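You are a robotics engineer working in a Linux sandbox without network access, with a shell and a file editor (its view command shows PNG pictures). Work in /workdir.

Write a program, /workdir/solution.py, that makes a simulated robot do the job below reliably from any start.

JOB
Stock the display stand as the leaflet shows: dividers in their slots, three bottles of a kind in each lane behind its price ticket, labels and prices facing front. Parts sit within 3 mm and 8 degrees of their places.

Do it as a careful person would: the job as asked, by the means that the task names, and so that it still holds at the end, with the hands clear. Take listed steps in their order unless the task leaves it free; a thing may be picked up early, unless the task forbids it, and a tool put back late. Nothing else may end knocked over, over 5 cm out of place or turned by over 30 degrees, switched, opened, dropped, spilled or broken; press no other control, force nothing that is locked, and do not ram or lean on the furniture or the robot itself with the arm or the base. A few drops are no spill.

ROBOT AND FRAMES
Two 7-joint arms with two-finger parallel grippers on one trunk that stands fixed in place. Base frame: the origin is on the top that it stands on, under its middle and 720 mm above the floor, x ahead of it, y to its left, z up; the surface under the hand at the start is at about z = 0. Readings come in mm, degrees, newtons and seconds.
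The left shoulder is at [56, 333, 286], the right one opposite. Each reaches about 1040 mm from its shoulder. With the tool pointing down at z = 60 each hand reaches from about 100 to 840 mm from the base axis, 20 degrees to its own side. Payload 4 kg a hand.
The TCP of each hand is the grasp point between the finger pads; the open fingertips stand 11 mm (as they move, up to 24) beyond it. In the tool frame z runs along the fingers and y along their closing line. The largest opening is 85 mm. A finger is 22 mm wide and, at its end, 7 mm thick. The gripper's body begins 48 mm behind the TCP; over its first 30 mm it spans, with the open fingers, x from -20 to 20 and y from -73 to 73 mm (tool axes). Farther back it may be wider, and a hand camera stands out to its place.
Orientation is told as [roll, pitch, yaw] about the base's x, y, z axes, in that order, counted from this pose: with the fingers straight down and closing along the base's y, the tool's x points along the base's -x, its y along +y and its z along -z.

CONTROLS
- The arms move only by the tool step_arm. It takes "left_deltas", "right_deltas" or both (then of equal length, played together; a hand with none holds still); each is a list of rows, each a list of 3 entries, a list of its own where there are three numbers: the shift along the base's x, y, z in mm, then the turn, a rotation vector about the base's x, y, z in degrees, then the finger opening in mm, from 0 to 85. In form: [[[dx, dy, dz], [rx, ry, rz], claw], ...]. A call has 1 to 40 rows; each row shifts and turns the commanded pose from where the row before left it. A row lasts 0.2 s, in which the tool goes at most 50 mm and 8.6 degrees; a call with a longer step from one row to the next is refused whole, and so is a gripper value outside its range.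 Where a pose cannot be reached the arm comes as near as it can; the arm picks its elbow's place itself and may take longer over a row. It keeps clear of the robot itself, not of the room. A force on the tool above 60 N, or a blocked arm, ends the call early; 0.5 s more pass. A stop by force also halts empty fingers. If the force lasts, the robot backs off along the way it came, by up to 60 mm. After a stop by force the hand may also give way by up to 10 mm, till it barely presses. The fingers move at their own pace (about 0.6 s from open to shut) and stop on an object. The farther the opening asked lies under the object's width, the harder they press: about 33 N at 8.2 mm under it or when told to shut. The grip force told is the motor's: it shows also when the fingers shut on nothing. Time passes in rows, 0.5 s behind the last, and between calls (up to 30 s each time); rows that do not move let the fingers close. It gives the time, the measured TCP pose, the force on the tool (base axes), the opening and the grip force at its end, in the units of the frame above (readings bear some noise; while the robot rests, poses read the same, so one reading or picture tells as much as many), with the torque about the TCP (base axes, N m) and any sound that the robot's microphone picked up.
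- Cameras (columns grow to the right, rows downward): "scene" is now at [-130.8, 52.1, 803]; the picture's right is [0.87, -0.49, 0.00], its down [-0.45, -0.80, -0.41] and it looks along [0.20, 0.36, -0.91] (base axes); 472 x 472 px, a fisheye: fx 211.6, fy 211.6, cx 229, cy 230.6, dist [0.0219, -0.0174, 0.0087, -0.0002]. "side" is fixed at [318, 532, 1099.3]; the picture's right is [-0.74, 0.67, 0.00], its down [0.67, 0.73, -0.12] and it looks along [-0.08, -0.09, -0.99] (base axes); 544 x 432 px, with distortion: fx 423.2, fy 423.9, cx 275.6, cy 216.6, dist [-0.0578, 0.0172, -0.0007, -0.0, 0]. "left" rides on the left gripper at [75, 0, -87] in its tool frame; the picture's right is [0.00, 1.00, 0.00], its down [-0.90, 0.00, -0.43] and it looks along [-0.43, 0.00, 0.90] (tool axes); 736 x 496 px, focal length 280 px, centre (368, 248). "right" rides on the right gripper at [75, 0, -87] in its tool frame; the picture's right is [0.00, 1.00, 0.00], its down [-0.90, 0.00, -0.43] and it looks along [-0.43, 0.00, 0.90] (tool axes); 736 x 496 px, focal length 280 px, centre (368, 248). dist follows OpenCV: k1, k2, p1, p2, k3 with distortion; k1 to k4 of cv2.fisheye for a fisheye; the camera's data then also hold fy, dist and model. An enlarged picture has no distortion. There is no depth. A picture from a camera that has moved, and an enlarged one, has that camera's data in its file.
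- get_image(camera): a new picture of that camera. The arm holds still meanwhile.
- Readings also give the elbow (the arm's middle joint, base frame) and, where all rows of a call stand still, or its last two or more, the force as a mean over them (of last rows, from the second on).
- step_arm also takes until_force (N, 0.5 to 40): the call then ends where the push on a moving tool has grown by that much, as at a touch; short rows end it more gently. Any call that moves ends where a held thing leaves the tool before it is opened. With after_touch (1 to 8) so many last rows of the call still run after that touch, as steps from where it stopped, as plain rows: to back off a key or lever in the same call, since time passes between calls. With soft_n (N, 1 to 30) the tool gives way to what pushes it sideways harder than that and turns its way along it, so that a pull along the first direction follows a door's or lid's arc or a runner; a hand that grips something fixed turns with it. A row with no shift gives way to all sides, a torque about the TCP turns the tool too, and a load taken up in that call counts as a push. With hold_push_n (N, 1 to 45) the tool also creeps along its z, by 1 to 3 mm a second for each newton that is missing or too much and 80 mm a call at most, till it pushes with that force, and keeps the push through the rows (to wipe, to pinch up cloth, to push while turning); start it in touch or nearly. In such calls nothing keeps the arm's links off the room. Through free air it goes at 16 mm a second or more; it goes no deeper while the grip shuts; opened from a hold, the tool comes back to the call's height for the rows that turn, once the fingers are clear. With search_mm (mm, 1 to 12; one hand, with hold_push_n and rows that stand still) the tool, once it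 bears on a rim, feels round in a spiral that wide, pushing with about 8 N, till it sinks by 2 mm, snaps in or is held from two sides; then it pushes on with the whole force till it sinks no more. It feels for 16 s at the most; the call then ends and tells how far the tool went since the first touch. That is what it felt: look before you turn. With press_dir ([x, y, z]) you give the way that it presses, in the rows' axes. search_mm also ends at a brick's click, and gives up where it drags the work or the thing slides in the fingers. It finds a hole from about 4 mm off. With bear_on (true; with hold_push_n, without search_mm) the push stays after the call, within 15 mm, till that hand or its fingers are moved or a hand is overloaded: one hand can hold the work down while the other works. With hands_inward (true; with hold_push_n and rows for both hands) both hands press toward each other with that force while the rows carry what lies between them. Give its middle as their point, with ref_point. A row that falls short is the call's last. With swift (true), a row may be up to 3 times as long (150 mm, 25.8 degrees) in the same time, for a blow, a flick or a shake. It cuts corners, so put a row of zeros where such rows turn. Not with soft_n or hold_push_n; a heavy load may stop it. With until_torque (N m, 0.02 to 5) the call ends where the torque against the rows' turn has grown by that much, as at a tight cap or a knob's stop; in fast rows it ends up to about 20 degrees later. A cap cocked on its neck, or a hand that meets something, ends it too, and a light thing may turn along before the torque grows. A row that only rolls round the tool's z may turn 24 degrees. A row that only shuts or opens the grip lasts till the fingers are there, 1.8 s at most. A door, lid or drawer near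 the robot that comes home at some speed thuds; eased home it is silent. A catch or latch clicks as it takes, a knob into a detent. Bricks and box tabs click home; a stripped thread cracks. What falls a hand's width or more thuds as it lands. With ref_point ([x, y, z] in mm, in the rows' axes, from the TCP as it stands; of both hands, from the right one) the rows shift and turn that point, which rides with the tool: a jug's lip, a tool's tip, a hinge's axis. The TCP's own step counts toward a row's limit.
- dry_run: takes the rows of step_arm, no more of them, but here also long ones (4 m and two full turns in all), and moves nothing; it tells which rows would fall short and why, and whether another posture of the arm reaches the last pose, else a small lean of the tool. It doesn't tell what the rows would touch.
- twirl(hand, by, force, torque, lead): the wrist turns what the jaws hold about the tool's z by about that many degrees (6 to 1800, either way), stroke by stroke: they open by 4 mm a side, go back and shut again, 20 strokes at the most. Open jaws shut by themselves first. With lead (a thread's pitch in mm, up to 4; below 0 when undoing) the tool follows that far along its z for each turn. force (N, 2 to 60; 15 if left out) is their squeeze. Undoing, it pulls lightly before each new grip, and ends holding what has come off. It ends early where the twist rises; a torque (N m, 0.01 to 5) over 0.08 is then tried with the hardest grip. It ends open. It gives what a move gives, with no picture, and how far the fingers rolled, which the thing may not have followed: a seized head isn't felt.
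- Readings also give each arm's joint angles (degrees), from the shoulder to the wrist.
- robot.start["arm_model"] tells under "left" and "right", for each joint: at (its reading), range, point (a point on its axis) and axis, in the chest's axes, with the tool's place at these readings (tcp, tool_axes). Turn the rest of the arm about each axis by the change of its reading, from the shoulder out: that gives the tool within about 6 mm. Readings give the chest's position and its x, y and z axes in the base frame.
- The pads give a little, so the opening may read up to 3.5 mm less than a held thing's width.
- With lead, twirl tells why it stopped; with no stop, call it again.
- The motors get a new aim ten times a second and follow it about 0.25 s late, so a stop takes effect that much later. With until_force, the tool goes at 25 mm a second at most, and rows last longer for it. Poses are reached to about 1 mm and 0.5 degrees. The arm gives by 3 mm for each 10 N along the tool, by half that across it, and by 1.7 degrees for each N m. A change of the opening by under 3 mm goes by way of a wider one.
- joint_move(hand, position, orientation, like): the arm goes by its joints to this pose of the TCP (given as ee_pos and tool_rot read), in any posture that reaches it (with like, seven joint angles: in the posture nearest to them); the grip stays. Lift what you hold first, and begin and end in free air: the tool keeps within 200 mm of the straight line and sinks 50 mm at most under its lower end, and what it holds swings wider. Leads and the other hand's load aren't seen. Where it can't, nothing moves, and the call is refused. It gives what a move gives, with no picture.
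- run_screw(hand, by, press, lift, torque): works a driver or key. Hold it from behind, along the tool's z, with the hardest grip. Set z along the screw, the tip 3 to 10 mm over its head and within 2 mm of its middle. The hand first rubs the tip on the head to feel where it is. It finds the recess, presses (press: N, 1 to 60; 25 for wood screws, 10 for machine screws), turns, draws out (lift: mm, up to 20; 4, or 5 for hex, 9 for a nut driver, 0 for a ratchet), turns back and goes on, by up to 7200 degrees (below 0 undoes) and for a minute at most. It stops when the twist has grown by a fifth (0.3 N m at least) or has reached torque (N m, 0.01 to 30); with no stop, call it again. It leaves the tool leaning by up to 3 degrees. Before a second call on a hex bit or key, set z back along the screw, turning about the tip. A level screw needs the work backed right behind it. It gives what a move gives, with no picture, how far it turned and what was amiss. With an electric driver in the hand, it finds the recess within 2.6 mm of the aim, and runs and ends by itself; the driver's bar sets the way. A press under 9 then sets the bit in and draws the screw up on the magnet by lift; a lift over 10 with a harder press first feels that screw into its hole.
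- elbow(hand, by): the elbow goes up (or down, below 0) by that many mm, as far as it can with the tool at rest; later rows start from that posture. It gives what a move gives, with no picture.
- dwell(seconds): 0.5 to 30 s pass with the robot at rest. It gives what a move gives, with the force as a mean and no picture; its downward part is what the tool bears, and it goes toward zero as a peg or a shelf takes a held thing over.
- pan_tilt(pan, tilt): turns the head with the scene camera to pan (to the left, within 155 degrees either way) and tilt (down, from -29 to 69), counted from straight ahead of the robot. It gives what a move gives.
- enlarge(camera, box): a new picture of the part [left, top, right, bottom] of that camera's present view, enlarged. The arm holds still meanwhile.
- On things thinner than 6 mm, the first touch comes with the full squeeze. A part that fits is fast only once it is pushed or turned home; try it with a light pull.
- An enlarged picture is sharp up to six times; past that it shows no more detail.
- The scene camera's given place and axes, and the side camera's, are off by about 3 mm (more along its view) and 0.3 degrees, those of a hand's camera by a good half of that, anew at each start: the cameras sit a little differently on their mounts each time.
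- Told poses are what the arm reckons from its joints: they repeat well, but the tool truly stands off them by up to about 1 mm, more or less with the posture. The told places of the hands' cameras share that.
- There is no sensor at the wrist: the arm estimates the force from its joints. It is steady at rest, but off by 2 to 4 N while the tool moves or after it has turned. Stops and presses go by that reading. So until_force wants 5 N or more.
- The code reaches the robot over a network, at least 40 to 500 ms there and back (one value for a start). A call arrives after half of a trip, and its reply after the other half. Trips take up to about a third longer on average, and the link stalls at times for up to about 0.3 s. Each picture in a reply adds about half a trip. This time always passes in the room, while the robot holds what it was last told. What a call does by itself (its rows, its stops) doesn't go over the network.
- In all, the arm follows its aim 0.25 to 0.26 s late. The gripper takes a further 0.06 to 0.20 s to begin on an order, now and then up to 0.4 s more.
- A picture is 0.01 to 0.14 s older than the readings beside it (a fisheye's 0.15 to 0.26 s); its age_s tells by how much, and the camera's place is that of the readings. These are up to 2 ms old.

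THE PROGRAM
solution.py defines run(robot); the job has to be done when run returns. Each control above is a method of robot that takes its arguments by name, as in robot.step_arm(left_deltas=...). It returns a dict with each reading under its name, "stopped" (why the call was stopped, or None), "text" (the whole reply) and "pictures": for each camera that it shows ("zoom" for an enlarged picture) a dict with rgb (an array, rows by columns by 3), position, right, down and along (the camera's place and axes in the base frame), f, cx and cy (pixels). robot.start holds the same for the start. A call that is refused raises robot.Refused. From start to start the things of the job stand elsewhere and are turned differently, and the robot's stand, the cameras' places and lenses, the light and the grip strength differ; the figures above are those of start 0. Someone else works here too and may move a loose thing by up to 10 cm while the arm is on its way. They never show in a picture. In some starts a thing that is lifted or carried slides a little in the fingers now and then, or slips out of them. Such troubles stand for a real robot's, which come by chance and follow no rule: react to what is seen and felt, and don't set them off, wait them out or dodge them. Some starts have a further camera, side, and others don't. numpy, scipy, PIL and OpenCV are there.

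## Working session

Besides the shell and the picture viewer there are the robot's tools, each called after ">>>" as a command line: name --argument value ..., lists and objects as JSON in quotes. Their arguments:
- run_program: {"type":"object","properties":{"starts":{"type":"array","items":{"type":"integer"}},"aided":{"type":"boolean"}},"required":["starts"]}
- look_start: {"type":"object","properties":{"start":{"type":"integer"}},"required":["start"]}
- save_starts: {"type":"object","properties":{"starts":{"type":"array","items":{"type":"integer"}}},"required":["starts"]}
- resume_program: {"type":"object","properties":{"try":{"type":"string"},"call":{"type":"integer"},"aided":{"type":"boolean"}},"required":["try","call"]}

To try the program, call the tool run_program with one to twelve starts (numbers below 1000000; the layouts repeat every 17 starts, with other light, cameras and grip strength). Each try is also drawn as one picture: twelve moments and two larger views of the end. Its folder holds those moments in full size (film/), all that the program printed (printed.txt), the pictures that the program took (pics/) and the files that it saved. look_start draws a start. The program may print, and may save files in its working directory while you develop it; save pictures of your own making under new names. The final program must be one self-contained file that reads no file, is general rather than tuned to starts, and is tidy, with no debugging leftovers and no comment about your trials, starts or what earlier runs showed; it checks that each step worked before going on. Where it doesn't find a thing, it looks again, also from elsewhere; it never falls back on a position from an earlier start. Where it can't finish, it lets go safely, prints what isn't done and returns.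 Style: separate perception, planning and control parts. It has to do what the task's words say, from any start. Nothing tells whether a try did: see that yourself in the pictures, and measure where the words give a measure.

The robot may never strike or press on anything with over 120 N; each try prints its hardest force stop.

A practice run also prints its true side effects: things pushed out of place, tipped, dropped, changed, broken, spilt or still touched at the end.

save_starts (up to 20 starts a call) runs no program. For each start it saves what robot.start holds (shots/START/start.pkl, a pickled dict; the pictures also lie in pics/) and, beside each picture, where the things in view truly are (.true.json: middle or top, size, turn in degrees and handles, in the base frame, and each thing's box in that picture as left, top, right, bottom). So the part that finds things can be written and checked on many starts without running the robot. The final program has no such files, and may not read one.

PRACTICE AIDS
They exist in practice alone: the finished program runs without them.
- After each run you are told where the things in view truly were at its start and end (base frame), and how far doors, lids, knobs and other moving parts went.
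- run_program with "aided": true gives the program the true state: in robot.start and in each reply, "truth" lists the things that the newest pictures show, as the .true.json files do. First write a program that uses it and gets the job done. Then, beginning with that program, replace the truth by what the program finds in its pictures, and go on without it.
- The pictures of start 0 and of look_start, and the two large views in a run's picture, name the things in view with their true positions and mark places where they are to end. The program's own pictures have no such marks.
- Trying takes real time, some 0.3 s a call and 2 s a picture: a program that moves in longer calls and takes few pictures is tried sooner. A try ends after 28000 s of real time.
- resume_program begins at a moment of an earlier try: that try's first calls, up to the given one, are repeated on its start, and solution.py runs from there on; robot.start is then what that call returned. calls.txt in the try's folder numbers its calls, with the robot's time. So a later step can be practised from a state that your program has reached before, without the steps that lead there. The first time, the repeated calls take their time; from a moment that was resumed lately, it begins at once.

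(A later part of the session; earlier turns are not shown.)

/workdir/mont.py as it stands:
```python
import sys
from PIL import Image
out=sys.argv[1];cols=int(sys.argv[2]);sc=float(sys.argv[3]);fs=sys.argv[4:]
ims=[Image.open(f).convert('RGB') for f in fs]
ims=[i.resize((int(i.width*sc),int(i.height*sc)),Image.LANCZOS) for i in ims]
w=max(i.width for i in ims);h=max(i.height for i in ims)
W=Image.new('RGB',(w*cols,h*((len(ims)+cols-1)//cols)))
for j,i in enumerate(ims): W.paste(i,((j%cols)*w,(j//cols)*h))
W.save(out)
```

View /workdir/v/a.png

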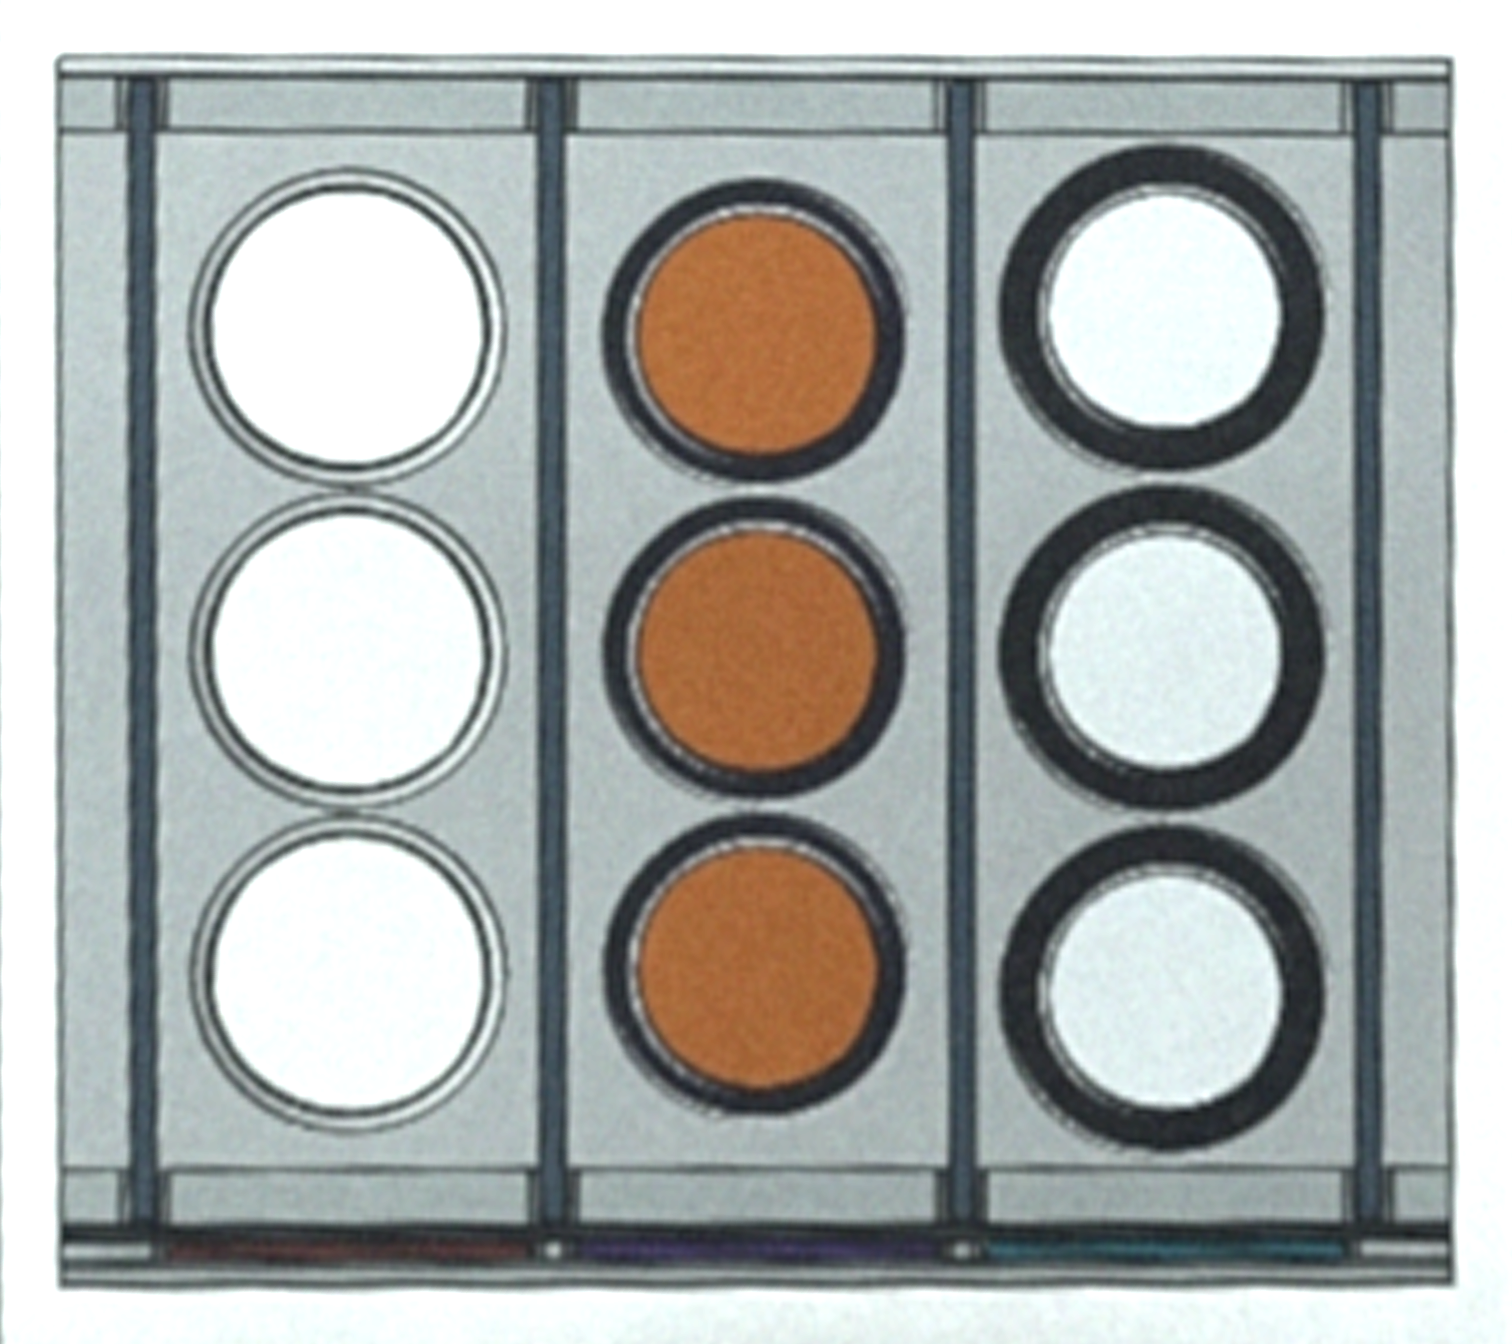

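```bash
cd /workdir; cat > t2.py <<'E'
import json,numpy as np
P='runs/003_start0/pics/'
def cam(n):
    c=json.load(open(P+n+'.json')); return {k:np.array(v) for k,v in c.items()}
def ray(c,u,v):
    d=c['along']+c['right']*(u-c['cx'])/c['f']+c['down']*(v-c['cy'])/c['f']; return d/np.linalg.norm(d)
def tri(*obs):
    A=np.zeros((3,3));b=np.zeros(3)
    for c,u,v in obs:
        d=ray(c,u,v);M=np.eye(3)-np.outer(d,d);A+=M;b+=M@c['position']
    X=np.linalg.solve(A,b)
    return X.round(2),[np.linalg.norm(np.cross(X-c['position'],ray(c,u,v))).round(2) for c,u,v in obs]
a=cam('015_zoom');b=cam('032_zoom');print(a,b)
print(tri((a,66,226),(b,462,267)))
print(tri((a,95,329),(b,370,298)))
print(tri((a,100,122),(b,516,214)))
print(tri((a,220,341),(b,280,260)))
print(tri((a,113,169),(b,472,226)))
def onz(c,u,v,z):
    d=ray(c,u,v);return (c['position']+d*(z-c['position'][2])/d[2]).round(2)
for p in [(66,226),(172,228),(246,231),(95,329)]: print(p,onz(a,*p,34))
for p in [(100,122),(106,151),(113,169),(106,199),(103,210),(106,221)]: print(p,onz(a,*p,26))
E
python3 t2.py
```

```text
{'position': array([216. , 354.4, 197.7]), 'right': array([-0.0019,  1.    ,  0.0023]), 'down': array([9.032e-01, 8.000e-04, 4.292e-01]), 'along': array([ 0.4292,  0.0029, -0.9032]), 'f': array(1472.3), 'cx': array(1277.5), 'cy': array(1120.7), 'age_s': array(0.075)} {'position': array([296.2, 169.4, 194.7]), 'right': array([-0.9446,  0.3262,  0.0358]), 'down': array([0.2788, 0.7402, 0.6119]), 'along': array([ 0.1731,  0.588 , -0.7902]), 'f': array(1578.5), 'cx': array(-624.), 'cy': array(1020.2), 'age_s': array(0.082)}
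(array([200.89, 239.37,  32.7 ]), [np.float64(1.78), np.float64(1.78)])
(array([209.57, 239.23,  32.9 ]), [np.float64(1.73), np.float64(1.73)])
(array([191.13, 239.66,  24.04]), [np.float64(1.69), np.float64(1.69)])
(array([209.73, 239.66,  14.85]), [np.float64(1.6), np.float64(1.6)])
(array([195.07, 239.44,  23.74]), [np.float64(1.76), np.float64(1.76)])
(66, 226) [199.42 239.2   34.  ]
(172, 228) [199.56 249.25  34.  ]
(246, 231) [199.79 256.22  34.  ]
(95, 329) [208.08 239.    34.  ]
(100, 122) [189.88 239.94  26.  ]
(106, 151) [192.27 239.71  26.  ]
(113, 169) [193.76 239.9   26.  ]
(106, 199) [196.29 238.35  26.  ]
(103, 210) [197.23 237.74  26.  ]
(106, 221) [198.17 237.72  26.  ]
```

```bash
cd /workdir; python3 -c "
import pickle
for i in range(17):
    s=pickle.load(open(f'shots/{i}/start.pkl','rb'))
    print(i,s['left_joint angles'],s['right_joint angles'],s['arm_model']['left']['point'][0],s['pictures']['right']['f'],s['pictures']['scene']['f'])
"; python3 mont.py v/a.png 3 0.75 shots/{1,4,7,9,13,15}/pics/000_right.png shots/{3,6,16}/pics/000_left.png
```

```text
0 [-51.2, 5.9, 23.4, 98.1, -2.3, 76.5, -104.9] [49.2, 25.9, -0.4, 80.6, 0.2, 73.5, 130.3] [60.0, 330.0, -128.3] 280.1 211.6
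1 [-51.1, 33.8, -82.4, 98.5, 34.2, 78.7, 142.5] [42.0, 19.1, -3.0, 85.9, 1.0, 75.0, 134.9] [60.0, 330.0, -128.3] 280.1 211.6
2 [-25.2, 24.9, 17.8, 85.6, -7.8, 70.7, -136.0] [53.8, 26.2, 4.5, 71.7, -2.0, 82.1, 130.6] [60.0, 330.0, -128.3] 280.1 211.6
3 [-51.6, 25.3, 32.0, 80.9, -13.3, 77.6, -96.1] [48.2, 23.3, -0.8, 72.7, 0.3, 84.0, 131.1] [60.0, 330.0, -128.3] 280.1 211.6
4 [34.6, 28.3, -3.6, 78.8, 1.8, 73.0, 141.8] [114.2, -29.8, 71.5, 102.8, 28.2, 87.7, 133.6] [60.0, 330.0, -128.3] 280.1 211.6
5 [28.6, 22.2, 66.3, 99.7, -21.3, 72.2, -137.2] [48.7, 25.9, -0.2, 82.8, 0.0, 71.5, 131.0] [60.0, 330.0, -128.3] 280.1 211.6
6 [33.7, 24.0, 71.9, 94.4, -23.2, 78.7, -138.5] [50.8, 23.3, 3.9, 76.9, -1.6, 79.8, 132.9] [60.0, 330.0, -128.3] 280.1 211.6
7 [18.3, 12.7, 48.2, 87.5, -9.5, 84.1, -149.8] [48.6, 37.5, 4.8, 58.6, -3.0, 83.9, 135.5] [60.0, 330.0, -128.3] 280.1 211.6
8 [22.0, 22.7, -17.4, 69.5, 6.7, 88.6, 141.8] [18.2, 30.4, 55.9, 77.1, -24.9, 85.1, -144.1] [60.0, 330.0, -128.3] 280.1 211.6
9 [-35.0, 40.5, -68.1, 82.8, 37.4, 81.6, 146.4] [7.7, 23.3, -33.0, 84.0, 12.8, 76.5, 138.6] [60.0, 330.0, -128.3] 280.1 211.6
10 [32.9, 29.0, -11.4, 59.0, 5.5, 92.4, 137.4] [11.3, 22.8, 45.7, 91.1, -16.8, 73.2, -143.0] [60.0, 330.0, -128.3] 280.1 211.6
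11 [-0.5, 12.1, 32.0, 98.5, -6.7, 71.3, -145.9] [51.9, 24.3, 4.1, 74.9, -1.7, 80.8, 132.0] [60.0, 330.0, -128.3] 280.1 211.6
12 [12.4, 14.0, 40.8, 97.1, -9.6, 72.5, -149.5] [47.4, 20.8, 1.0, 74.0, -0.3, 85.2, 133.6] [60.0, 330.0, -128.3] 280.1 211.6
13 [4.4, 7.4, 26.9, 94.1, -3.4, 79.4, -157.1] [50.0, 24.7, 0.7, 75.3, -0.3, 80.0, 130.7] [60.0, 330.0, -128.3] 280.1 211.6
14 [-4.0, 20.7, -42.8, 86.2, 14.2, 78.6, 140.1] [-30.9, 21.9, -71.8, 89.8, 20.9, 83.5, 138.0] [60.0, 330.0, -128.3] 280.1 211.6
15 [16.9, 10.8, -24.8, 87.8, 4.6, 82.4, 138.1] [-11.8, 16.2, -45.9, 85.4, 11.6, 83.2, 145.7] [60.0, 330.0, -128.3] 280.1 211.6
16 [14.2, 36.0, -29.3, 58.5, 16.7, 89.3, 140.8] [-47.2, 39.6, -89.1, 94.1, 39.6, 86.2, 135.2] [60.0, 330.0, -128.3] 280.1 211.6
```

View /workdir/v/a.png

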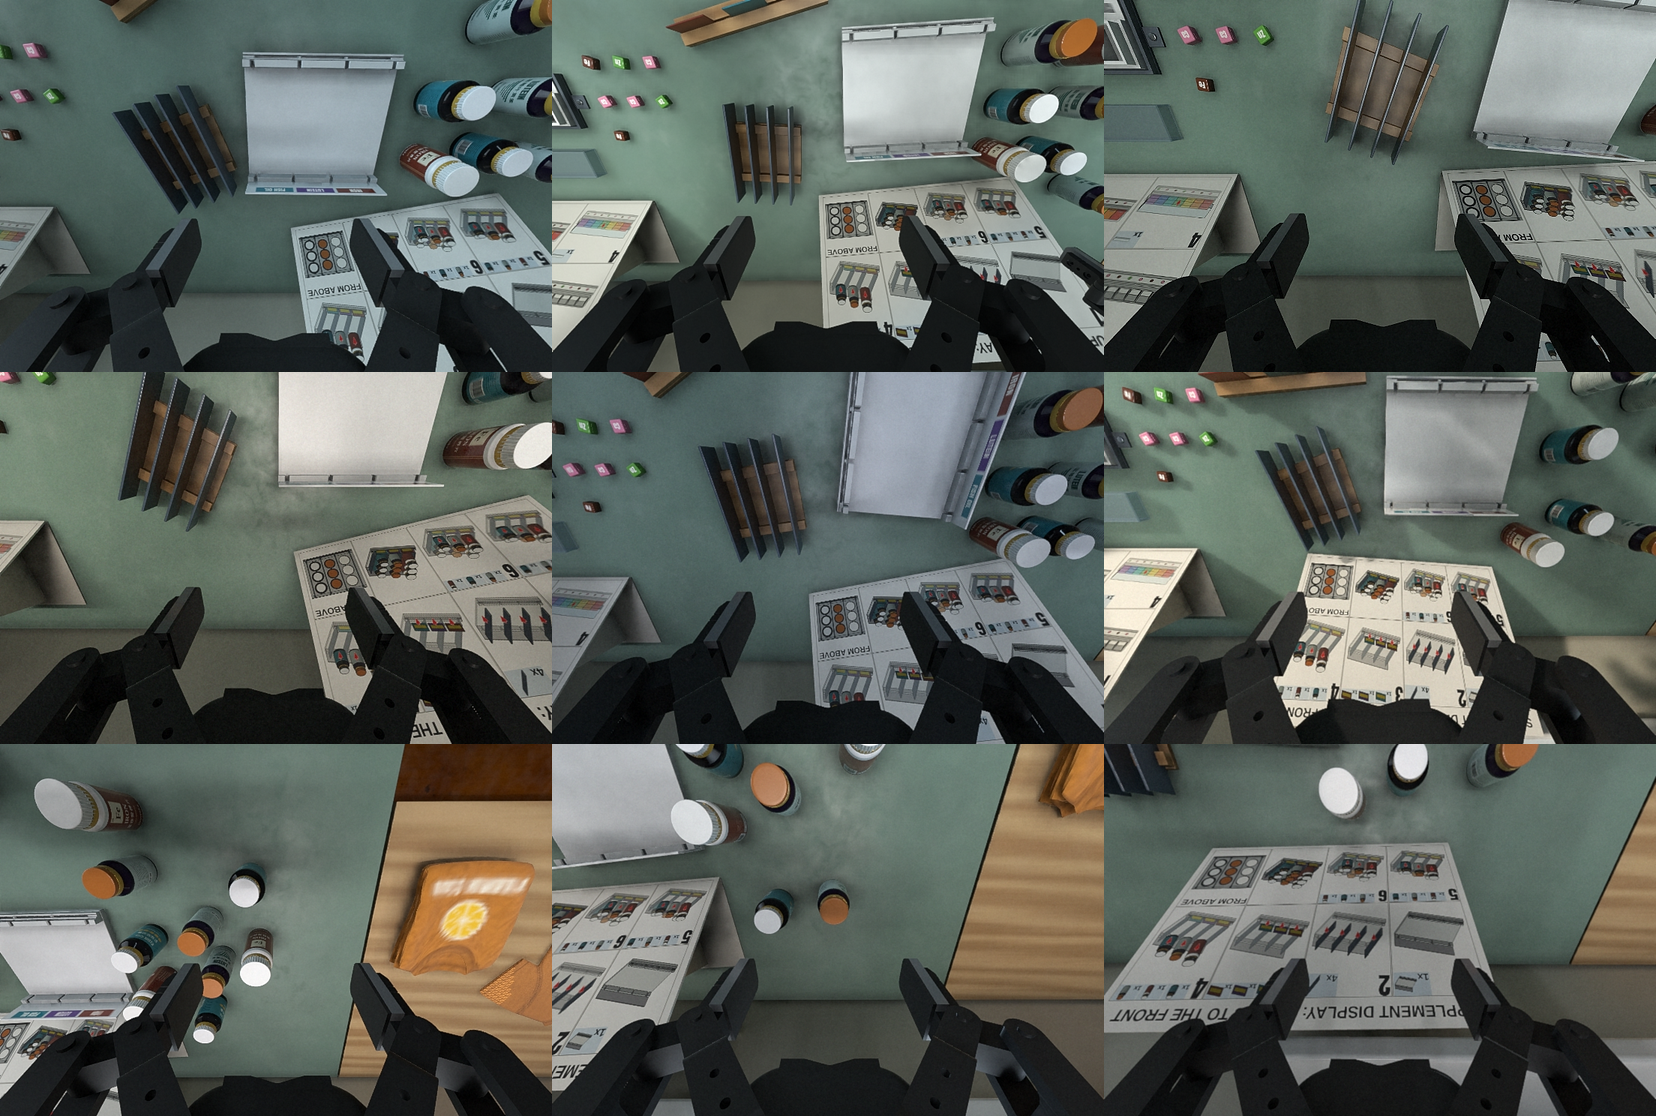

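```bash
cd /workdir; mkdir -p src
cat > src/00_head.py <<'E'
"""Stocks the supplement display stand: dividers, price tickets, then the bottles row by row.

Lengths are in mm and angles in degrees. Poses are 4 x 4 matrices in the robot's base frame.
The file has five parts: geometry, perception, planning, control and the job itself.
"""
import base64
import itertools
import zlib
from dataclasses import dataclass, field

import cv2
import numpy as np
from scipy import ndimage
from scipy.spatial.transform import Rotation

E
cat > src/10_geometry.py <<'E'
# ======================================================================================
# Geometry: poses and the shapes of the things
# ======================================================================================

X, Y, Z = np.eye(3)
TOOL_DOWN = np.diag([-1.0, 1.0, -1.0, 1.0])


def shift(x=0.0, y=0.0, z=0.0):
    pose = np.eye(4)
    pose[:3, 3] = x, y, z
    return pose


def turn(rotation_vector):
    pose = np.eye(4)
    pose[:3, :3] = cv2.Rodrigues(np.radians(np.asarray(rotation_vector, float)))[0]
    return pose


def upright(x, y, z, yaw):
    return shift(x, y, z) @ turn(Z * yaw)


def inverse(pose):
    return np.linalg.inv(pose)


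def moved(pose, points):
    return np.asarray(points, float) @ pose[:3, :3].T + pose[:3, 3]


def turn_between(first, second):
    """Rotation vector, in base axes, that takes the first pose's axes to the second's."""
    return Rotation.from_matrix(second[:3, :3] @ first[:3, :3].T).as_rotvec(degrees=True)


def gap(first, second):
    return float(np.linalg.norm(first[:3, 3] - second[:3, 3]))


def unit(vectors):
    return vectors / (np.linalg.norm(vectors, axis=-1, keepdims=True) + 1e-12)


def dot(first, second):
    return (first * second).sum(-1)


def heading(vector):
    return np.degrees(np.arctan2(vector[..., 1], vector[..., 0]))


def angle_between(first, second):
    return np.degrees(np.arccos(np.clip(dot(unit(first), unit(second)), -1, 1)))


def angle_about(axis, first, second):
    """Signed angle from the first vector to the second, seen along a unit axis."""
    along = dot(first, second) - dot(first, axis) * dot(second, axis)
    return np.degrees(np.arctan2(dot(np.cross(first, second), axis), along))


def wrapped(angle, period=360):
    return (angle + period / 2) % period - period / 2


E
cat > src/30_kinematics.py <<'E'
# ======================================================================================
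# Planning: reach, clearance and the choice of grasps and views
# ======================================================================================

class Reach:
    """What one arm can reach with its elbow up, and paths that swing round its base."""

    UPPER_ARM, FOREARM, HAND = 420.8, 314.3, 309.5

    def __init__(self, shoulder):
        self.shoulder = np.asarray(shoulder, float)

    def _wrist(self, poses):
        return poses[..., :3, 3] - self.HAND * poses[..., :3, 2] - self.shoulder

    def spin(self, poses):
        """The tool's turn about its own axis, counted from the middle of the last joint's range."""
        elbow_axis = unit(np.cross(Z, self._wrist(poses)))
        return angle_about(poses[..., :3, 2], -elbow_axis, poses[..., :3, 1])

    def margin(self, poses):
        """Degrees left to the nearest joint limit or singular posture; below 0 is out of reach."""
        wrist, tool = self._wrist(poses), poses[..., :3, 2]
        span = np.linalg.norm(wrist, axis=-1)
        upper, fore = self.UPPER_ARM, self.FOREARM
        elbow_bend = np.degrees(np.arccos(np.clip((span**2 - upper**2 - fore**2) / (2 * upper * fore), -1, 1)))
        dip = np.arccos(np.clip((span**2 + fore**2 - upper**2) / (2 * span * fore), -1, 1))[..., None]
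        elbow_axis = unit(np.cross(Z, wrist))
        forearm = unit(wrist) * np.cos(dip) + np.cross(elbow_axis, unit(wrist)) * np.sin(dip)
        wrist_axis = unit(np.cross(forearm, tool))
        wrist_bend = angle_between(forearm, tool)
        forearm_roll = angle_about(forearm, elbow_axis, wrist_axis)
        spin = self.spin(poses)
        last_joint = spin - angle_about(tool, elbow_axis, wrist_axis)
        radius = np.linalg.norm(wrist[..., :2], axis=-1)
        return np.min([elbow_bend - 20, 141 - elbow_bend, wrist_bend - 18, 112 - wrist_bend,
                       75 - abs(forearm_roll), 160 - abs(spin), 160 - abs(last_joint), (radius - 170) / 4], axis=0)

    def _coordinates(self, pose):
        wrist = self._wrist(pose)
        lean = turn(-Z * heading(wrist))[:3, :3] @ pose[:3, 2]
        return np.array([heading(wrist), np.hypot(*wrist[:2]), pose[2, 3], self.spin(pose), *lean])

    def _pose(self, coordinates):
        bearing, radius, height, spin = coordinates[:4]
        tool = unit(coordinates[4:])
        across = unit(-Y + tool * tool[1])
        pose = shift(radius + self.HAND * tool[0], self.HAND * tool[1], height)
        pose[:3, :3] = np.column_stack([np.cross(across, tool), across, tool])
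        return upright(*self.shoulder[:2], 0, bearing) @ pose @ turn(Z * spin)

    def swing(self, start, goal, last_joint=None, count=24):
        """Poses from start to goal that go round the base and keep the last joint in its range."""
        first, last = self._coordinates(start), self._coordinates(goal)
        if last_joint is not None:
            first[3] = last_joint + wrapped(first[3] - last_joint)
        return [self._pose(first + (last - first) * share) for share in np.linspace(0, 1, count + 1)[1:]]


E
cat > dev_arm0.py <<'E'
class Arm:
    def __init__(self, robot, side):
        self.robot, self.side = robot, side
        model = robot.start["arm_model"][side]
        chest = np.array(robot.start["chest position"])
        self.reach = Reach(chest + [*model["point"][0][:2], model["point"][1][2]])
        self.spin_sign = np.sign(np.dot(model["axis"][6], model["tool_axes"][2]))
        self._read(robot.start); self.aim=self.pose.copy(); self.claw=85
    def _read(self, reply):
        self.reply=reply
        self.pose = shift(*reply[f"{self.side}_ee_pos"])
        self.pose[:3, :3] = Rotation.from_euler("xyz", reply[f"{self.side}_tool_rot"], degrees=True).as_matrix()
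        self.pose = self.pose @ TOOL_DOWN
        self.joints=reply[f"{self.side}_joint angles"]
        self.width=reply[f"{self.side}_width"]
    def follow(self, poses, step=45, quiet=False, **kw):
        rows=[]
        for p in poses:
            d=p[:3,3]-self.aim[:3,3]; rv=turn_between(self.aim,p)
            n=int(max(1,np.ceil(np.linalg.norm(d)/step),np.ceil(np.linalg.norm(rv)/8.4)))
            rows+=[[(d/n).tolist(),(rv/n).tolist(),self.claw]]*n; self.aim=p
        for i in range(0,len(rows),40):
            r=self.robot.step_arm(**{self.side+'_deltas':rows[i:i+40]},**kw); self._read(r)
            extra=[l for l in r['text'].split('\n') if l.split(':')[0] not in self.robot.start]
            if extra: print('   ',extra, [k for k in r if k not in self.robot.start])
        if not quiet: print(self.side,r['time_s'],self.aim[:3,3].round(1),'err',(self.pose[:3,3]-self.aim[:3,3]).round(1),turn_between(self.aim,self.pose).round(1),self.joints,'spin',self.reach.spin(self.pose).round(),'m',self.reach.margin(self.aim).round(),'F',r[self.side+'_contact_force'],self.width)
        if r['stopped'] or 'out of reach' in r['text']: self.aim=self.pose.copy()
    def swing(self, goal):
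        self.follow(self.reach.swing(self.aim,goal,self.joints[6]*self.spin_sign,count=6))
    def zoom(self, pts):
        c=self.pose@shift(75,0,-87)
        p=moved(inverse(c),pts); z=p@[-.4289,0,.9033]
        u=368+280.1*p[:,1]/z; v=248+280.1*(p@[-.9033,0,-.4289])/z
        box=[int(max(0,u.min())),int(max(0,v.min())),int(min(736,u.max())),int(min(496,v.max()))]
        r=self.robot.enlarge(camera=self.side,box=box); return r
def corners(c,h): return np.array(c)+np.array(list(itertools.product((-1,1),repeat=3)))*h
E
cat > dev_a.py <<'E'
import pickle
def run(robot):
    L,R=Arm(robot,'left'),Arm(robot,'right')
    log=[]
    def shot(a,tag,pts=None):
        r=a.zoom(pts) if pts is not None else robot.get_image(camera=a.side)
        pic=list(r['pictures'].values())[0]
        log.append(dict(tag=tag,side=a.side,tool=a.pose.copy(),pic=pic,truth=r.get('truth'))); print(r['text'],pic['rgb'].shape)
    def view(a,x,y,z,yaw,ahead=-25,tilt=0):
        T=upright(x,y,0,yaw)@turn(-Y*tilt)@shift(-ahead,0,z)@TOOL_DOWN
        if a.reach.margin(T)<0: print('skip',x,y,z,yaw,tilt); return False
        a.swing(T); return True
    L.swing(upright(100,700,330,0)@TOOL_DOWN)
    for yaw in (0,-60,-120,-180,-240):
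        if view(R,306,13,215,yaw): shot(R,'stand',corners([306,13,35],[110,125,40]))
    for yaw in (0,90,180,-90):
        if view(R,306,13,200,yaw,tilt=25): shot(R,'stand',corners([306,13,35],[110,125,40]))
    view(R,306,13,200,0)
    for k in range(2): R.follow([R.aim])
    for d in ([.3,0,0],[.3,0,0],[-.5,0,0],[0,.5,0],[0,-1,0],[0,0,-5],[0,0,-5],[0,0,5]):
        R.follow([shift(*d)@R.aim])
    for yaw,tilt in ((0,0),(0,25),(180,0),(90,30),(180,20)):
        if view(R,215,-70,130,yaw,-50,tilt): shot(R,'front',corners([215,-70,20],[20,45,15]))
    for yaw,tilt in ((0,0),(0,25),(90,30),(180,10)):
        if view(R,400,-70,160,yaw,-50,tilt): shot(R,'back',corners([400,-70,40],[20,45,36]))
    for yaw,tilt in ((-28,0),(-118,0),(152,0),(62,0),(62,25)):
        if view(R,374,-257,200,yaw,tilt=tilt): shot(R,'rack',corners([374,-257,30],[115,105,25]))
    R.swing(upright(100,-700,330,0)@TOOL_DOWN)
    for yaw,tilt in ((5,0),(5,30),(-85,25),(185,20)):
        if view(L,197,-240,200,yaw,tilt=tilt): shot(L,'tickets',corners([197,-258,25],[30,150,28]))
    for yaw in (0,60,120,180,240):
        if view(L,306,13,215,yaw): shot(L,'stand',corners([306,13,35],[110,125,40]))
    for w in (60,42,20,0):
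        L.claw=w; L.follow([L.aim]); shot(L,f'claw{w}')
    pickle.dump(log,open('log.pkl','wb'))
E
cat src/00_head.py src/10_geometry.py src/30_kinematics.py dev_arm0.py dev_a.py > solution.py; python3 -c "
exec(open('solution.py').read())
import pickle
class Rb: pass
for i in (0,3,8):
  rb=Rb(); rb.start=pickle.load(open(f'shots/{i}/start.pkl','rb'))
  for s in('left','right'):
    a=Arm(rb,s); print(a.reach.shoulder,a.reach.spin(a.pose),a.joints[6]*a.spin_sign,a.reach.margin(a.pose),abs(a.reach._pose(a.reach._coordinates(a.pose))-a.pose).max())
"
```

```text
[ 60.2 330.2 285.8] -107.9993123229001 -104.9 35.544561720381836 1.903921464929681e-12
[  60.2 -329.8  285.8] -130.2974397267507 -130.3 29.702560273249304 1.581845765485923e-12
[ 60.  330.1 285.8] -108.1887429541639 -96.1 35.74838806924721 1.903033286509981e-12
[  60.  -329.9  285.8] -131.12734630378054 -131.1 28.030012706248996 1.5675238884682585e-12
[ 60.  330.  285.8] 147.15964322330507 141.8 12.840356776694932 1.705191543521778e-12
[  60.  -330.   285.8] 165.66903399015575 144.1 -5.669033990155754 1.939226557112761e-12
```

>>> run_program --starts '[9]' --aided true

```text
start 9: the program ran to its end; ended at 155 s after 83 calls; force stops 0; side effects: none; picture: runs/004_start9/film.png
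truly, at the start (base frame, mm): display stand middle [306.0, 13.0, 37.0], turned -90.0 degrees; lane divider middle [399.0, -209.0, 30.0], turned -118.0 degrees; lane divider middle [382.0, -241.0, 30.0], turned -118.0 degrees; lane divider middle [365.0, -273.0, 30.0], turned -118.0 degrees; lane divider middle [349.0, -305.0, 30.0], turned -118.0 degrees; price ticket middle [205.0, -345.0, 29.0], turned -85.0 degrees; price ticket middle [190.0, -170.0, 29.0], turned -85.0 degrees; price ticket middle [197.0, -258.0, 29.0], turned -85.0 degrees; sealed lutein bottle middle [109.0, 145.0, 51.0], turned -77.0 degrees; sealed iron bottle middle [174.0, 277.0, 57.0], turned -157.0 degrees; sealed fish oil bottle middle [172.0, 392.0, 47.0], turned -76.0 degrees; sealed fish oil bottle middle [273.0, 190.0, 47.0], turned -125.0 degrees; sealed lutein bottle middle [271.0, 285.0, 51.0], turned -8.0 degrees; sealed iron bottle middle [271.0, 362.0, 57.0], turned 93.0 degrees; sealed iron bottle middle [359.0, 190.0, 57.0], turned -35.0 degrees; sealed fish oil bottle middle [359.0, 277.0, 47.0], turned -170.0 degrees
truly, at the end (base frame, mm): display stand middle [306.0, 13.0, 37.0], turned -90.0 degrees; lane divider middle [399.0, -209.0, 30.0], turned -118.0 degrees; lane divider middle [382.0, -241.0, 30.0], turned -118.0 degrees; lane divider middle [365.0, -273.0, 30.0], turned -118.0 degrees; lane divider middle [349.0, -305.0, 30.0], turned -118.0 degrees; price ticket middle [205.0, -345.0, 29.0], turned -85.0 degrees; price ticket middle [190.0, -170.0, 29.0], turned -85.0 degrees; price ticket middle [197.0, -258.0, 29.0], turned -85.0 degrees; sealed lutein bottle middle [109.0, 145.0, 51.0], turned -77.0 degrees; sealed iron bottle middle [174.0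, 277.0, 57.0], turned -157.0 degrees; sealed fish oil bottle middle [172.0, 392.0, 47.0], turned -76.0 degrees; sealed fish oil bottle middle [273.0, 190.0, 47.0], turned -125.0 degrees; sealed lutein bottle middle [271.0, 285.0, 51.0], turned -8.0 degrees; sealed iron bottle middle [271.0, 362.0, 57.0], turned 93.0 degrees; sealed iron bottle middle [359.0, 190.0, 57.0], turned -35.0 degrees; sealed fish oil bottle middle [359.0, 277.0, 47.0], turned -170.0 degrees
2, -51.6, 105.6, 20.4, 61.1, -12.6] spin 9.0 m 34.0 F [-0.9, -1.4, 1.8] 85.2
1.47 times; it has an f, cx and cy of its own (496, 736, 3)
    ["left joints allow a turn about the tool's z of: [300.0, -120.0]"] ["left joints allow a turn about the tool's z of"]
left 144.7 [281.  13. 215.] err [-0.5 -0.3  1.1] [-0.1 -0.3 -0.1] [28.6, 19.9, -35.0, 104.4, 13.3, 59.6, -68.7] spin -55.0 m 36.0 F [-0.2, -1.1, 2.6] 85.2
1.75 times; it has an f, cx and cy of its own (496, 736, 3)
    ["left joints allow a turn about the tool's z of: [360.0, -60.0]"] ["left joints allow a turn about the tool's z of"]
left 148.2 [293.5  -8.7 215. ] err [-1.2 -0.5  1.1] [ 0.2 -0.  -0.2] [39.7, 21.1, -21.4, 100.0, 8.8, 60.7, -124.0] spin -115.0 m 40.0 F [-1.2, -2.3, 1.2] 85.2
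1.47 times; it has an f, cx and cy of its own (496, 736, 3)
    ['left_mean force: [-0.97, -2.29, 1.28]', 'right_mean force: [1.46, 0.28, -0.86]', "left joints allow a turn about the tool's z of: [360.0, -60.0]"] ['left_mean force', 'right_mean force', "left joints allow a turn about the tool's z of"]
left 149.8 [293.5  -8.7 215. ] err [-1.3 -0.3  0.8] [ 0.2 -0.  -0.3] [39.7, 21.1, -21.5, 100.1, 8.8, 60.7, -123.9] spin -115.0 m 40.0 F [-0.9, -2.3, 1.5] 60.5
taken (496, 736, 3)
    ['left_mean force: [-0.88, -2.28, 1.44]', 'right_mean force: [1.17, 0.23, -0.36]', "left joints allow a turn about the tool's z of: [360.0, -60.0]"] ['left_mean force', 'right_mean force', "left joints allow a turn about the tool's z of"]
left 151.3 [293.5  -8.7 215. ] err [-1.3 -0.3  0.8] [ 0.2 -0.  -0.3] [39.7, 21.1, -21.5, 100.1, 8.8, 60.7, -123.9] spin -115.0 m 40.0 F [-1.0, -2.2, 1.4] 42.5
taken (496, 736, 3)
    ['left_mean force: [-0.84, -2.16, 1.37]', 'right_mean force: [0.96, 0.41, -0.23]', "left joints allow a turn about the tool's z of: [360.0, -60.0]"] ['left_mean force', 'right_mean force', "left joints allow a turn about the tool's z of"]
left 153.0 [293.5  -8.7 215. ] err [-1.3 -0.3  0.8] [ 0.2 -0.  -0.3] [39.7, 21.1, -21.5, 100.1, 8.8, 60.7, -123.9] spin -115.0 m 40.0 F [-0.9, -2.1, 1.3] 20.4
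taken (496, 736, 3)
    ['left_mean force: [-0.7, -2.04, 1.44]', 'right_mean force: [0.62, 0.56, 0.1]', "left joints allow a turn about the tool's z of: [360.0, -60.0]"] ['left_mean force', 'right_mean force', "left joints allow a turn about the tool's z of"]
left 154.6 [293.5  -8.7 215. ] err [-1.3 -0.3  0.8] [ 0.2 -0.  -0.3] [39.7, 21.1, -21.5, 100.1, 8.8, 60.7, -123.9] spin -115.0 m 40.0 F [-0.7, -2.1, 1.5] 0.0
taken (496, 736, 3)
```

```bash
cd /workdir; grep -v -e 'allow a turn' -e 'times;' runs/004_start9/printed.txt | cut -c1-190 | head -48; grep -h "'right hand\|'left hand" runs/004_start9/printed.txt | cut -c1-300; ls runs/004_start9
```

```text
left 11.0 [100. 700. 330.] err [-1.  -0.3  0.3] [ 0.1 -0.4 -0.1] [-74.1, 8.4, 12.2, 93.1, -2.2, 78.5, -93.3] spin -96.0 m 33.0 F [0.4, 0.2, 0.5] 85.2
right 13.1 [331.  13. 215.] err [-0.3 -0.5 -0.6] [-0.1  0.1  0.2] [28.0, 26.7, -34.4, 95.1, 16.5, 63.4, 113.2] spin -129.0 m 32.0 F [1.3, -0.2, -0.2] 85.2
right 16.5 [318.5  -8.7 215. ] err [-0.5 -0.6 -0.1] [ 0.   0.1 -0.1] [35.2, 21.2, -21.3, 100.0, 8.5, 60.5, 60.4] spin -69.0 m 40.0 F [1.2, 1.8, -0.2] 85.2
right 20.0 [293.5  -8.7 215. ] err [-0.2 -0.1  0.2] [-0.2  0.1  0. ] [46.3, 18.2, -9.8, 102.9, 3.5, 59.3, 2.6] spin -6.0 m 38.0 F [1.2, 0.9, 0.8] 85.2
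right 23.5 [281.  13. 215.] err [-0.1  0.1  0.5] [-0.2  0.1 -0.2] [59.6, 19.1, 3.4, 101.2, -1.2, 60.0, -56.0] spin 57.0 m 40.0 F [1.0, 0.7, 1.3] 85.2
right 26.9 [293.5  34.7 215. ] err [-0.8 -0.4  0.3] [ 0.   0.1 -0.2] [68.3, 22.0, 15.5, 97.3, -6.6, 61.6, -111.0] spin 118.0 m 43.0 F [0.8, 0.8, 1.9] 85.2
right 34.0 [244.1  13.  191.8] err [-0.4 -0.5 -0.9] [-0.1  0.2  0.1] [59.0, 19.1, -27.6, 116.4, 43.4, 53.4, 66.1] spin -100.0 m 24.0 F [0.3, 0.5, -0.9] 85.2
right 42.2 [306.  -48.9 191.8] err [-0.3 -0.6 -0.7] [ 0.1 -0.1 -0.2] [37.6, 9.7, 7.4, 127.3, -40.2, 36.6, -89.2] spin 124.0 m 14.0 F [0.9, 1.5, 1.6] 85.2
right 45.6 [367.9  13.  191.8] err [ 0.1  0.3 -0.4] [ 0.  -0.2  0.1] [36.5, 40.4, -2.8, 74.9, -13.5, 84.6, -35.2] spin 35.0 m 27.0 F [-0.9, 2.2, 2.5] 85.2
right 49.1 [306.   74.9 191.8] err [ 0.2 -0.7 -0.5] [-0.1  0.3  0.2] [56.8, 46.2, -17.3, 65.7, 19.9, 94.1, 15.7] spin -23.0 m 20.0 F [-0.4, -0.2, 1.6] 85.2
right 52.8 [331.  13. 200.] err [-0.6 -0.4 -0.1] [0.  0.  0.1] [19.8, 31.8, -48.5, 96.4, 26.1, 63.8, 104.2] spin -128.0 m 32.0 F [-0.1, -0.2, -0.6] 85.2
right 53.8 [331.  13. 200.] err [-0.5 -0.1 -0.2] [-0.1  0.1 -0.1] [19.9, 31.9, -48.4, 96.3, 26.0, 63.9, 104.1] spin -128.0 m 32.0 F [0.5, 1.4, -0.4] 85.2
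right 54.7 [331.  13. 200.] err [-0.5 -0.1 -0.2] [-0.1  0.1 -0.1] [19.9, 31.9, -48.4, 96.3, 26.0, 63.9, 104.1] spin -128.0 m 32.0 F [0.2, 0.8, -0.3] 85.2
right 55.6 [331.3  13.  200. ] err [ 0.3 -0.4  0. ] [-0.1  0.1 -0.1] [19.8, 31.9, -48.4, 96.3, 26.0, 63.9, 104.2] spin -128.0 m 32.0 F [-0.2, 0.5, 0.3] 85.2
right 56.5 [331.6  13.  200. ] err [-0.2 -0.4 -0.1] [-0.1  0.1 -0.1] [19.8, 31.9, -48.4, 96.3, 26.0, 63.9, 104.2] spin -128.0 m 32.0 F [-0.2, 0.6, -0.1] 85.2
right 57.5 [331.1  13.  200. ] err [ 0.3 -0.3 -0.1] [-0.1  0.1 -0.1] [19.8, 31.9, -48.4, 96.3, 26.0, 63.9, 104.2] spin -128.0 m 32.0 F [-0.5, 0.6, -0.4] 85.2
right 58.4 [331.1  13.5 200. ] err [ 0.3 -0.9 -0.1] [-0.1  0.1 -0.1] [19.8, 31.9, -48.4, 96.3, 26.0, 63.9, 104.2] spin -128.0 m 32.0 F [0.0, 0.4, -0.5] 85.2
right 59.4 [331.1  12.5 200. ] err [ 0.3  0.2 -0.1] [-0.1  0.1 -0.1] [19.8, 31.9, -48.4, 96.3, 26.0, 63.9, 104.2] spin -128.0 m 32.0 F [-0.6, 0.4, -0.7] 85.2
right 60.3 [331.1  12.5 195. ] err [ 0.2 -0.2 -0.8] [-0.1  0.1 -0.1] [20.0, 32.3, -48.1, 96.9, 26.4, 63.0, 103.8] spin -128.0 m 32.0 F [0.8, 0.3, 0.4] 85.2
right 61.2 [331.1  12.5 190. ] err [-0.1  0.1 -0.3] [-0.1  0.1 -0.1] [20.1, 32.6, -47.9, 97.3, 26.7, 62.4, 103.6] spin -128.0 m 32.0 F [0.7, -0.2, -0.8] 85.2
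right 62.2 [331.1  12.5 195. ] err [-0.2 -0.3 -0.3] [-0.1  0.1 -0.1] [19.9, 32.2, -48.2, 96.9, 26.4, 63.1, 103.8] spin -128.0 m 32.0 F [0.7, -0.9, -0.2] 85.2
right 64.1 [265. -70. 130.] err [-0.1 -1.   0. ] [ 0.   0.  -0.2] [15.2, 26.5, -48.0, 121.5, 28.7, 43.8, 98.2] spin -128.0 m 18.0 F [0.2, 1.0, 0.1] 85.2
right 66.4 [205.4 -70.  139. ] err [-0.1 -0.4 -0.6] [-0.3  0.1 -0. ] [58.2, 18.3, -34.4, 134.9, 54.0, 45.3, 44.5] spin -94.0 m 5.0 F [-0.5, -0.9, -0.1] 85.2
right 72.3 [165. -70. 130.] err [-0.4 -0.4 -0.9] [ 0.   0.  -0.1] [59.7, 13.9, -9.6, 130.9, 4.0, 35.4, -72.4] spin 68.0 m 10.0 F [1.0, 1.7, 2.0] 85.2
skip 215 -70 130 90 30
right 74.6 [212.5 -70.  139.3] err [-0.1 -0.4 -1.2] [ 0.3  0.1 -0.1] [35.2, 24.1, -12.6, 117.1, -12.1, 53.5, -38.9] spin 43.0 m 24.0 F [-0.2, 0.5, 2.2] 85.2
right 80.5 [450. -70. 160.] err [ 0.  -0.9  0.2] [0.  0.  0.1] [3.0, 40.2, -50.5, 93.7, 34.1, 62.8, 117.1] spin -146.0 m 14.0 F [-0.4, 0.1, -0.3] 85.2
right 82.7 [377.7 -70.  166.1] err [-0.9 -0.2 -0.1] [0.1 0.2 0. ] [22.3, 21.6, -40.3, 122.8, 58.0, 42.2, 75.8] spin -128.0 m 13.0 F [-0.6, 0.6, -1.2] 85.2
right 90.9 [ 400.  -106.7  163.6] err [ 0.1 -1.2 -1.8] [-0.1  0.3 -0.3] [5.2, 21.7, -7.4, 120.4, -43.7, 40.2, -67.7] spin 103.0 m 20.0 F [1.5, 0.4, 2.2] 85.2
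right 94.5 [378.5 -70.  166.3] err [-0.1 -0.5 -1.3] [-0.3  0.1  0.1] [25.1, 29.6, -14.4, 97.2, 1.2, 62.1, -38.8] spin 35.0 m 43.0 F [1.0, 2.0, 1.4] 85.2
right 100.3 [ 396.1 -268.7  200. ] err [-0.5 -0.9 -2.2] [ 0.1 -0.2 -0.2] [-33.3, 20.9, -55.7, 113.6, 20.8, 55.8, 119.3] spin -142.0 m 18.0 F [0.8, 0.7, 0.4] 85.2
right 103.7 [ 362.3 -279.1  200. ] err [ 0.2 -0.6 -2.4] [-0.   0.1  0.1] [-21.5, 11.1, -35.4, 119.1, 8.1, 52.3, 43.7] spin -53.0 m 21.0 F [0.7, 2.2, 1.1] 85.2
right 107.2 [ 351.9 -245.3  200. ] err [ 0.1 -1.6 -1.5] [-0.   0.1 -0.2] [-3.9, 9.1, -22.1, 119.8, 4.3, 52.1, -48.9] spin 44.0 m 21.0 F [-0.3, 2.5, 1.8] 85.2
right 110.7 [ 385.7 -234.9  200. ] err [-0.7 -1.  -2.4] [ 0.1  0.  -0.2] [7.5, 12.5, -9.9, 114.8, 2.5, 52.9, -136.9] spin 134.0 m 26.0 F [0.7, 1.8, 0.5] 85.2
right 113.0 [ 345.  -311.6  191.8] err [ 0.2 -1.1 -2.4] [ 0.1 -0.2 -0. ] [-37.9, 5.4, -14.7, 133.3, -34.8, 44.8, -68.9] spin 95.0 m 8.0 F [2.2, 0.3, 1.6] 85.2
right 116.8 [ 100. -700.  330.] err [-0.4 -1.7 -2.7] [ 0.1 -0.1 -0.1] [-69.9, 9.0, 17.1, 93.2, -2.8, 78.4, -92.8] spin 96.0 m 33.0 F [1.6, -0.3, 0.3] 85.2
left 128.0 [ 221.9 -237.8  200. ] err [-0.1 -0.6 -0.1] [ 0.3  0.  -0.1] [50.1, 57.2, -64.7, 60.4, 49.5, 87.7, 73.1] spin 101.0 m 37.0 F [0.7, -0.3, 0.3] 85.2
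left 129.4 [ 118.9 -246.8  185.7] err [73.8  8.3 10.5] [ 0.4 22.2  0.7] [57.9, 55.9, -60.2, 61.1, 52.5, 90.1, 67.0] spin 94.0 m 34.0 F [0.4, 0.7, 0.5] 85.2
skip 197 -240 200 -85 25
left 130.9 [ 241.7 -236.1  196.5] err [-47.7  -1.9  -0.4] [ -19.     0.3 -172.7] [57.6, 56.2, -60.6, 60.7, 52.4, 90.5, 61.7] spin 88.0 m 27.0 F [0.8, 0.7, 1.0] 85.2
left 134.3 [331.  13. 215.] err [-0.4 -0.1  0.5] [-0.   0.1  0.1] [4.0, 44.9, -80.5, 98.2, 45.4, 77.5, 86.8] spin 130.0 m 29.0 F [1.9, 0.7, -0.2] 85.2
left 137.8 [318.5  34.7 215. ] err [-0.1  0.   0. ] [0.2 0.1 0.1] [4.3, 32.6, -67.1, 102.5, 32.5, 67.4, 38.3] spin 71.0 m 37.0 F [0.8, -1.0, 2.8] 85.2
left 141.2 [293.5  34.7 215. ] err [-0.4 -0.5  0.3] [-0.1  0.2 -0.1] [13.2, 23.2, -51.6, 105.6, 20.4, 61.1, -12.6] spin 9.0 m 34.0 F [-0.9, -1.4, 1.8] 85.2
left 144.7 [281.  13. 215.] err [-0.5 -0.3  1.1] [-0.1 -0.3 -0.1] [28.6, 19.9, -35.0, 104.4, 13.3, 59.6, -68.7] spin -55.0 m 36.0 F [-0.2, -1.1, 2.6] 85.2
left 148.2 [293.5  -8.7 215. ] err [-1.2 -0.5  1.1] [ 0.2 -0.  -0.2] [39.7, 21.1, -21.4, 100.0, 8.8, 60.7, -124.0] spin -115.0 m 40.0 F [-1.2, -2.3, 1.2] 85.2
left 149.8 [293.5  -8.7 215. ] err [-1.3 -0.3  0.8] [ 0.2 -0.  -0.3] [39.7, 21.1, -21.5, 100.1, 8.8, 60.7, -123.9] spin -115.0 m 40.0 F [-0.9, -2.3, 1.5] 60.5
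taken (496, 736, 3)
left 151.3 [293.5  -8.7 215. ] err [-1.3 -0.3  0.8] [ 0.2 -0.  -0.3] [39.7, 21.1, -21.5, 100.1, 8.8, 60.7, -123.9] spin -115.0 m 40.0 F [-1.0, -2.2, 1.4] 42.5
    ['left hand out of reach, approached as far as the arm can: row 2 (row 2: the arm would meet the other arm; short by 5.0 mm and 2.0 degrees)', "left joints allow a turn about the tool's z of: [110.0, 0.0]"] ['left hand out of reach, approached as far as the arm can', "left joints allow a turn ab
    ['left hand out of reach, approached as far as the arm can: row 2 (row 2: the arm would meet the other arm; short by 2.0 mm and 7.0 degrees)', "left joints allow a turn about the tool's z of: [120.0, 0.0]"] ['left hand out of reach, approached as far as the arm can', "left joints allow a turn ab
calls.txt
film
film.png
log.pkl
pics
printed.txt
solution.py
```

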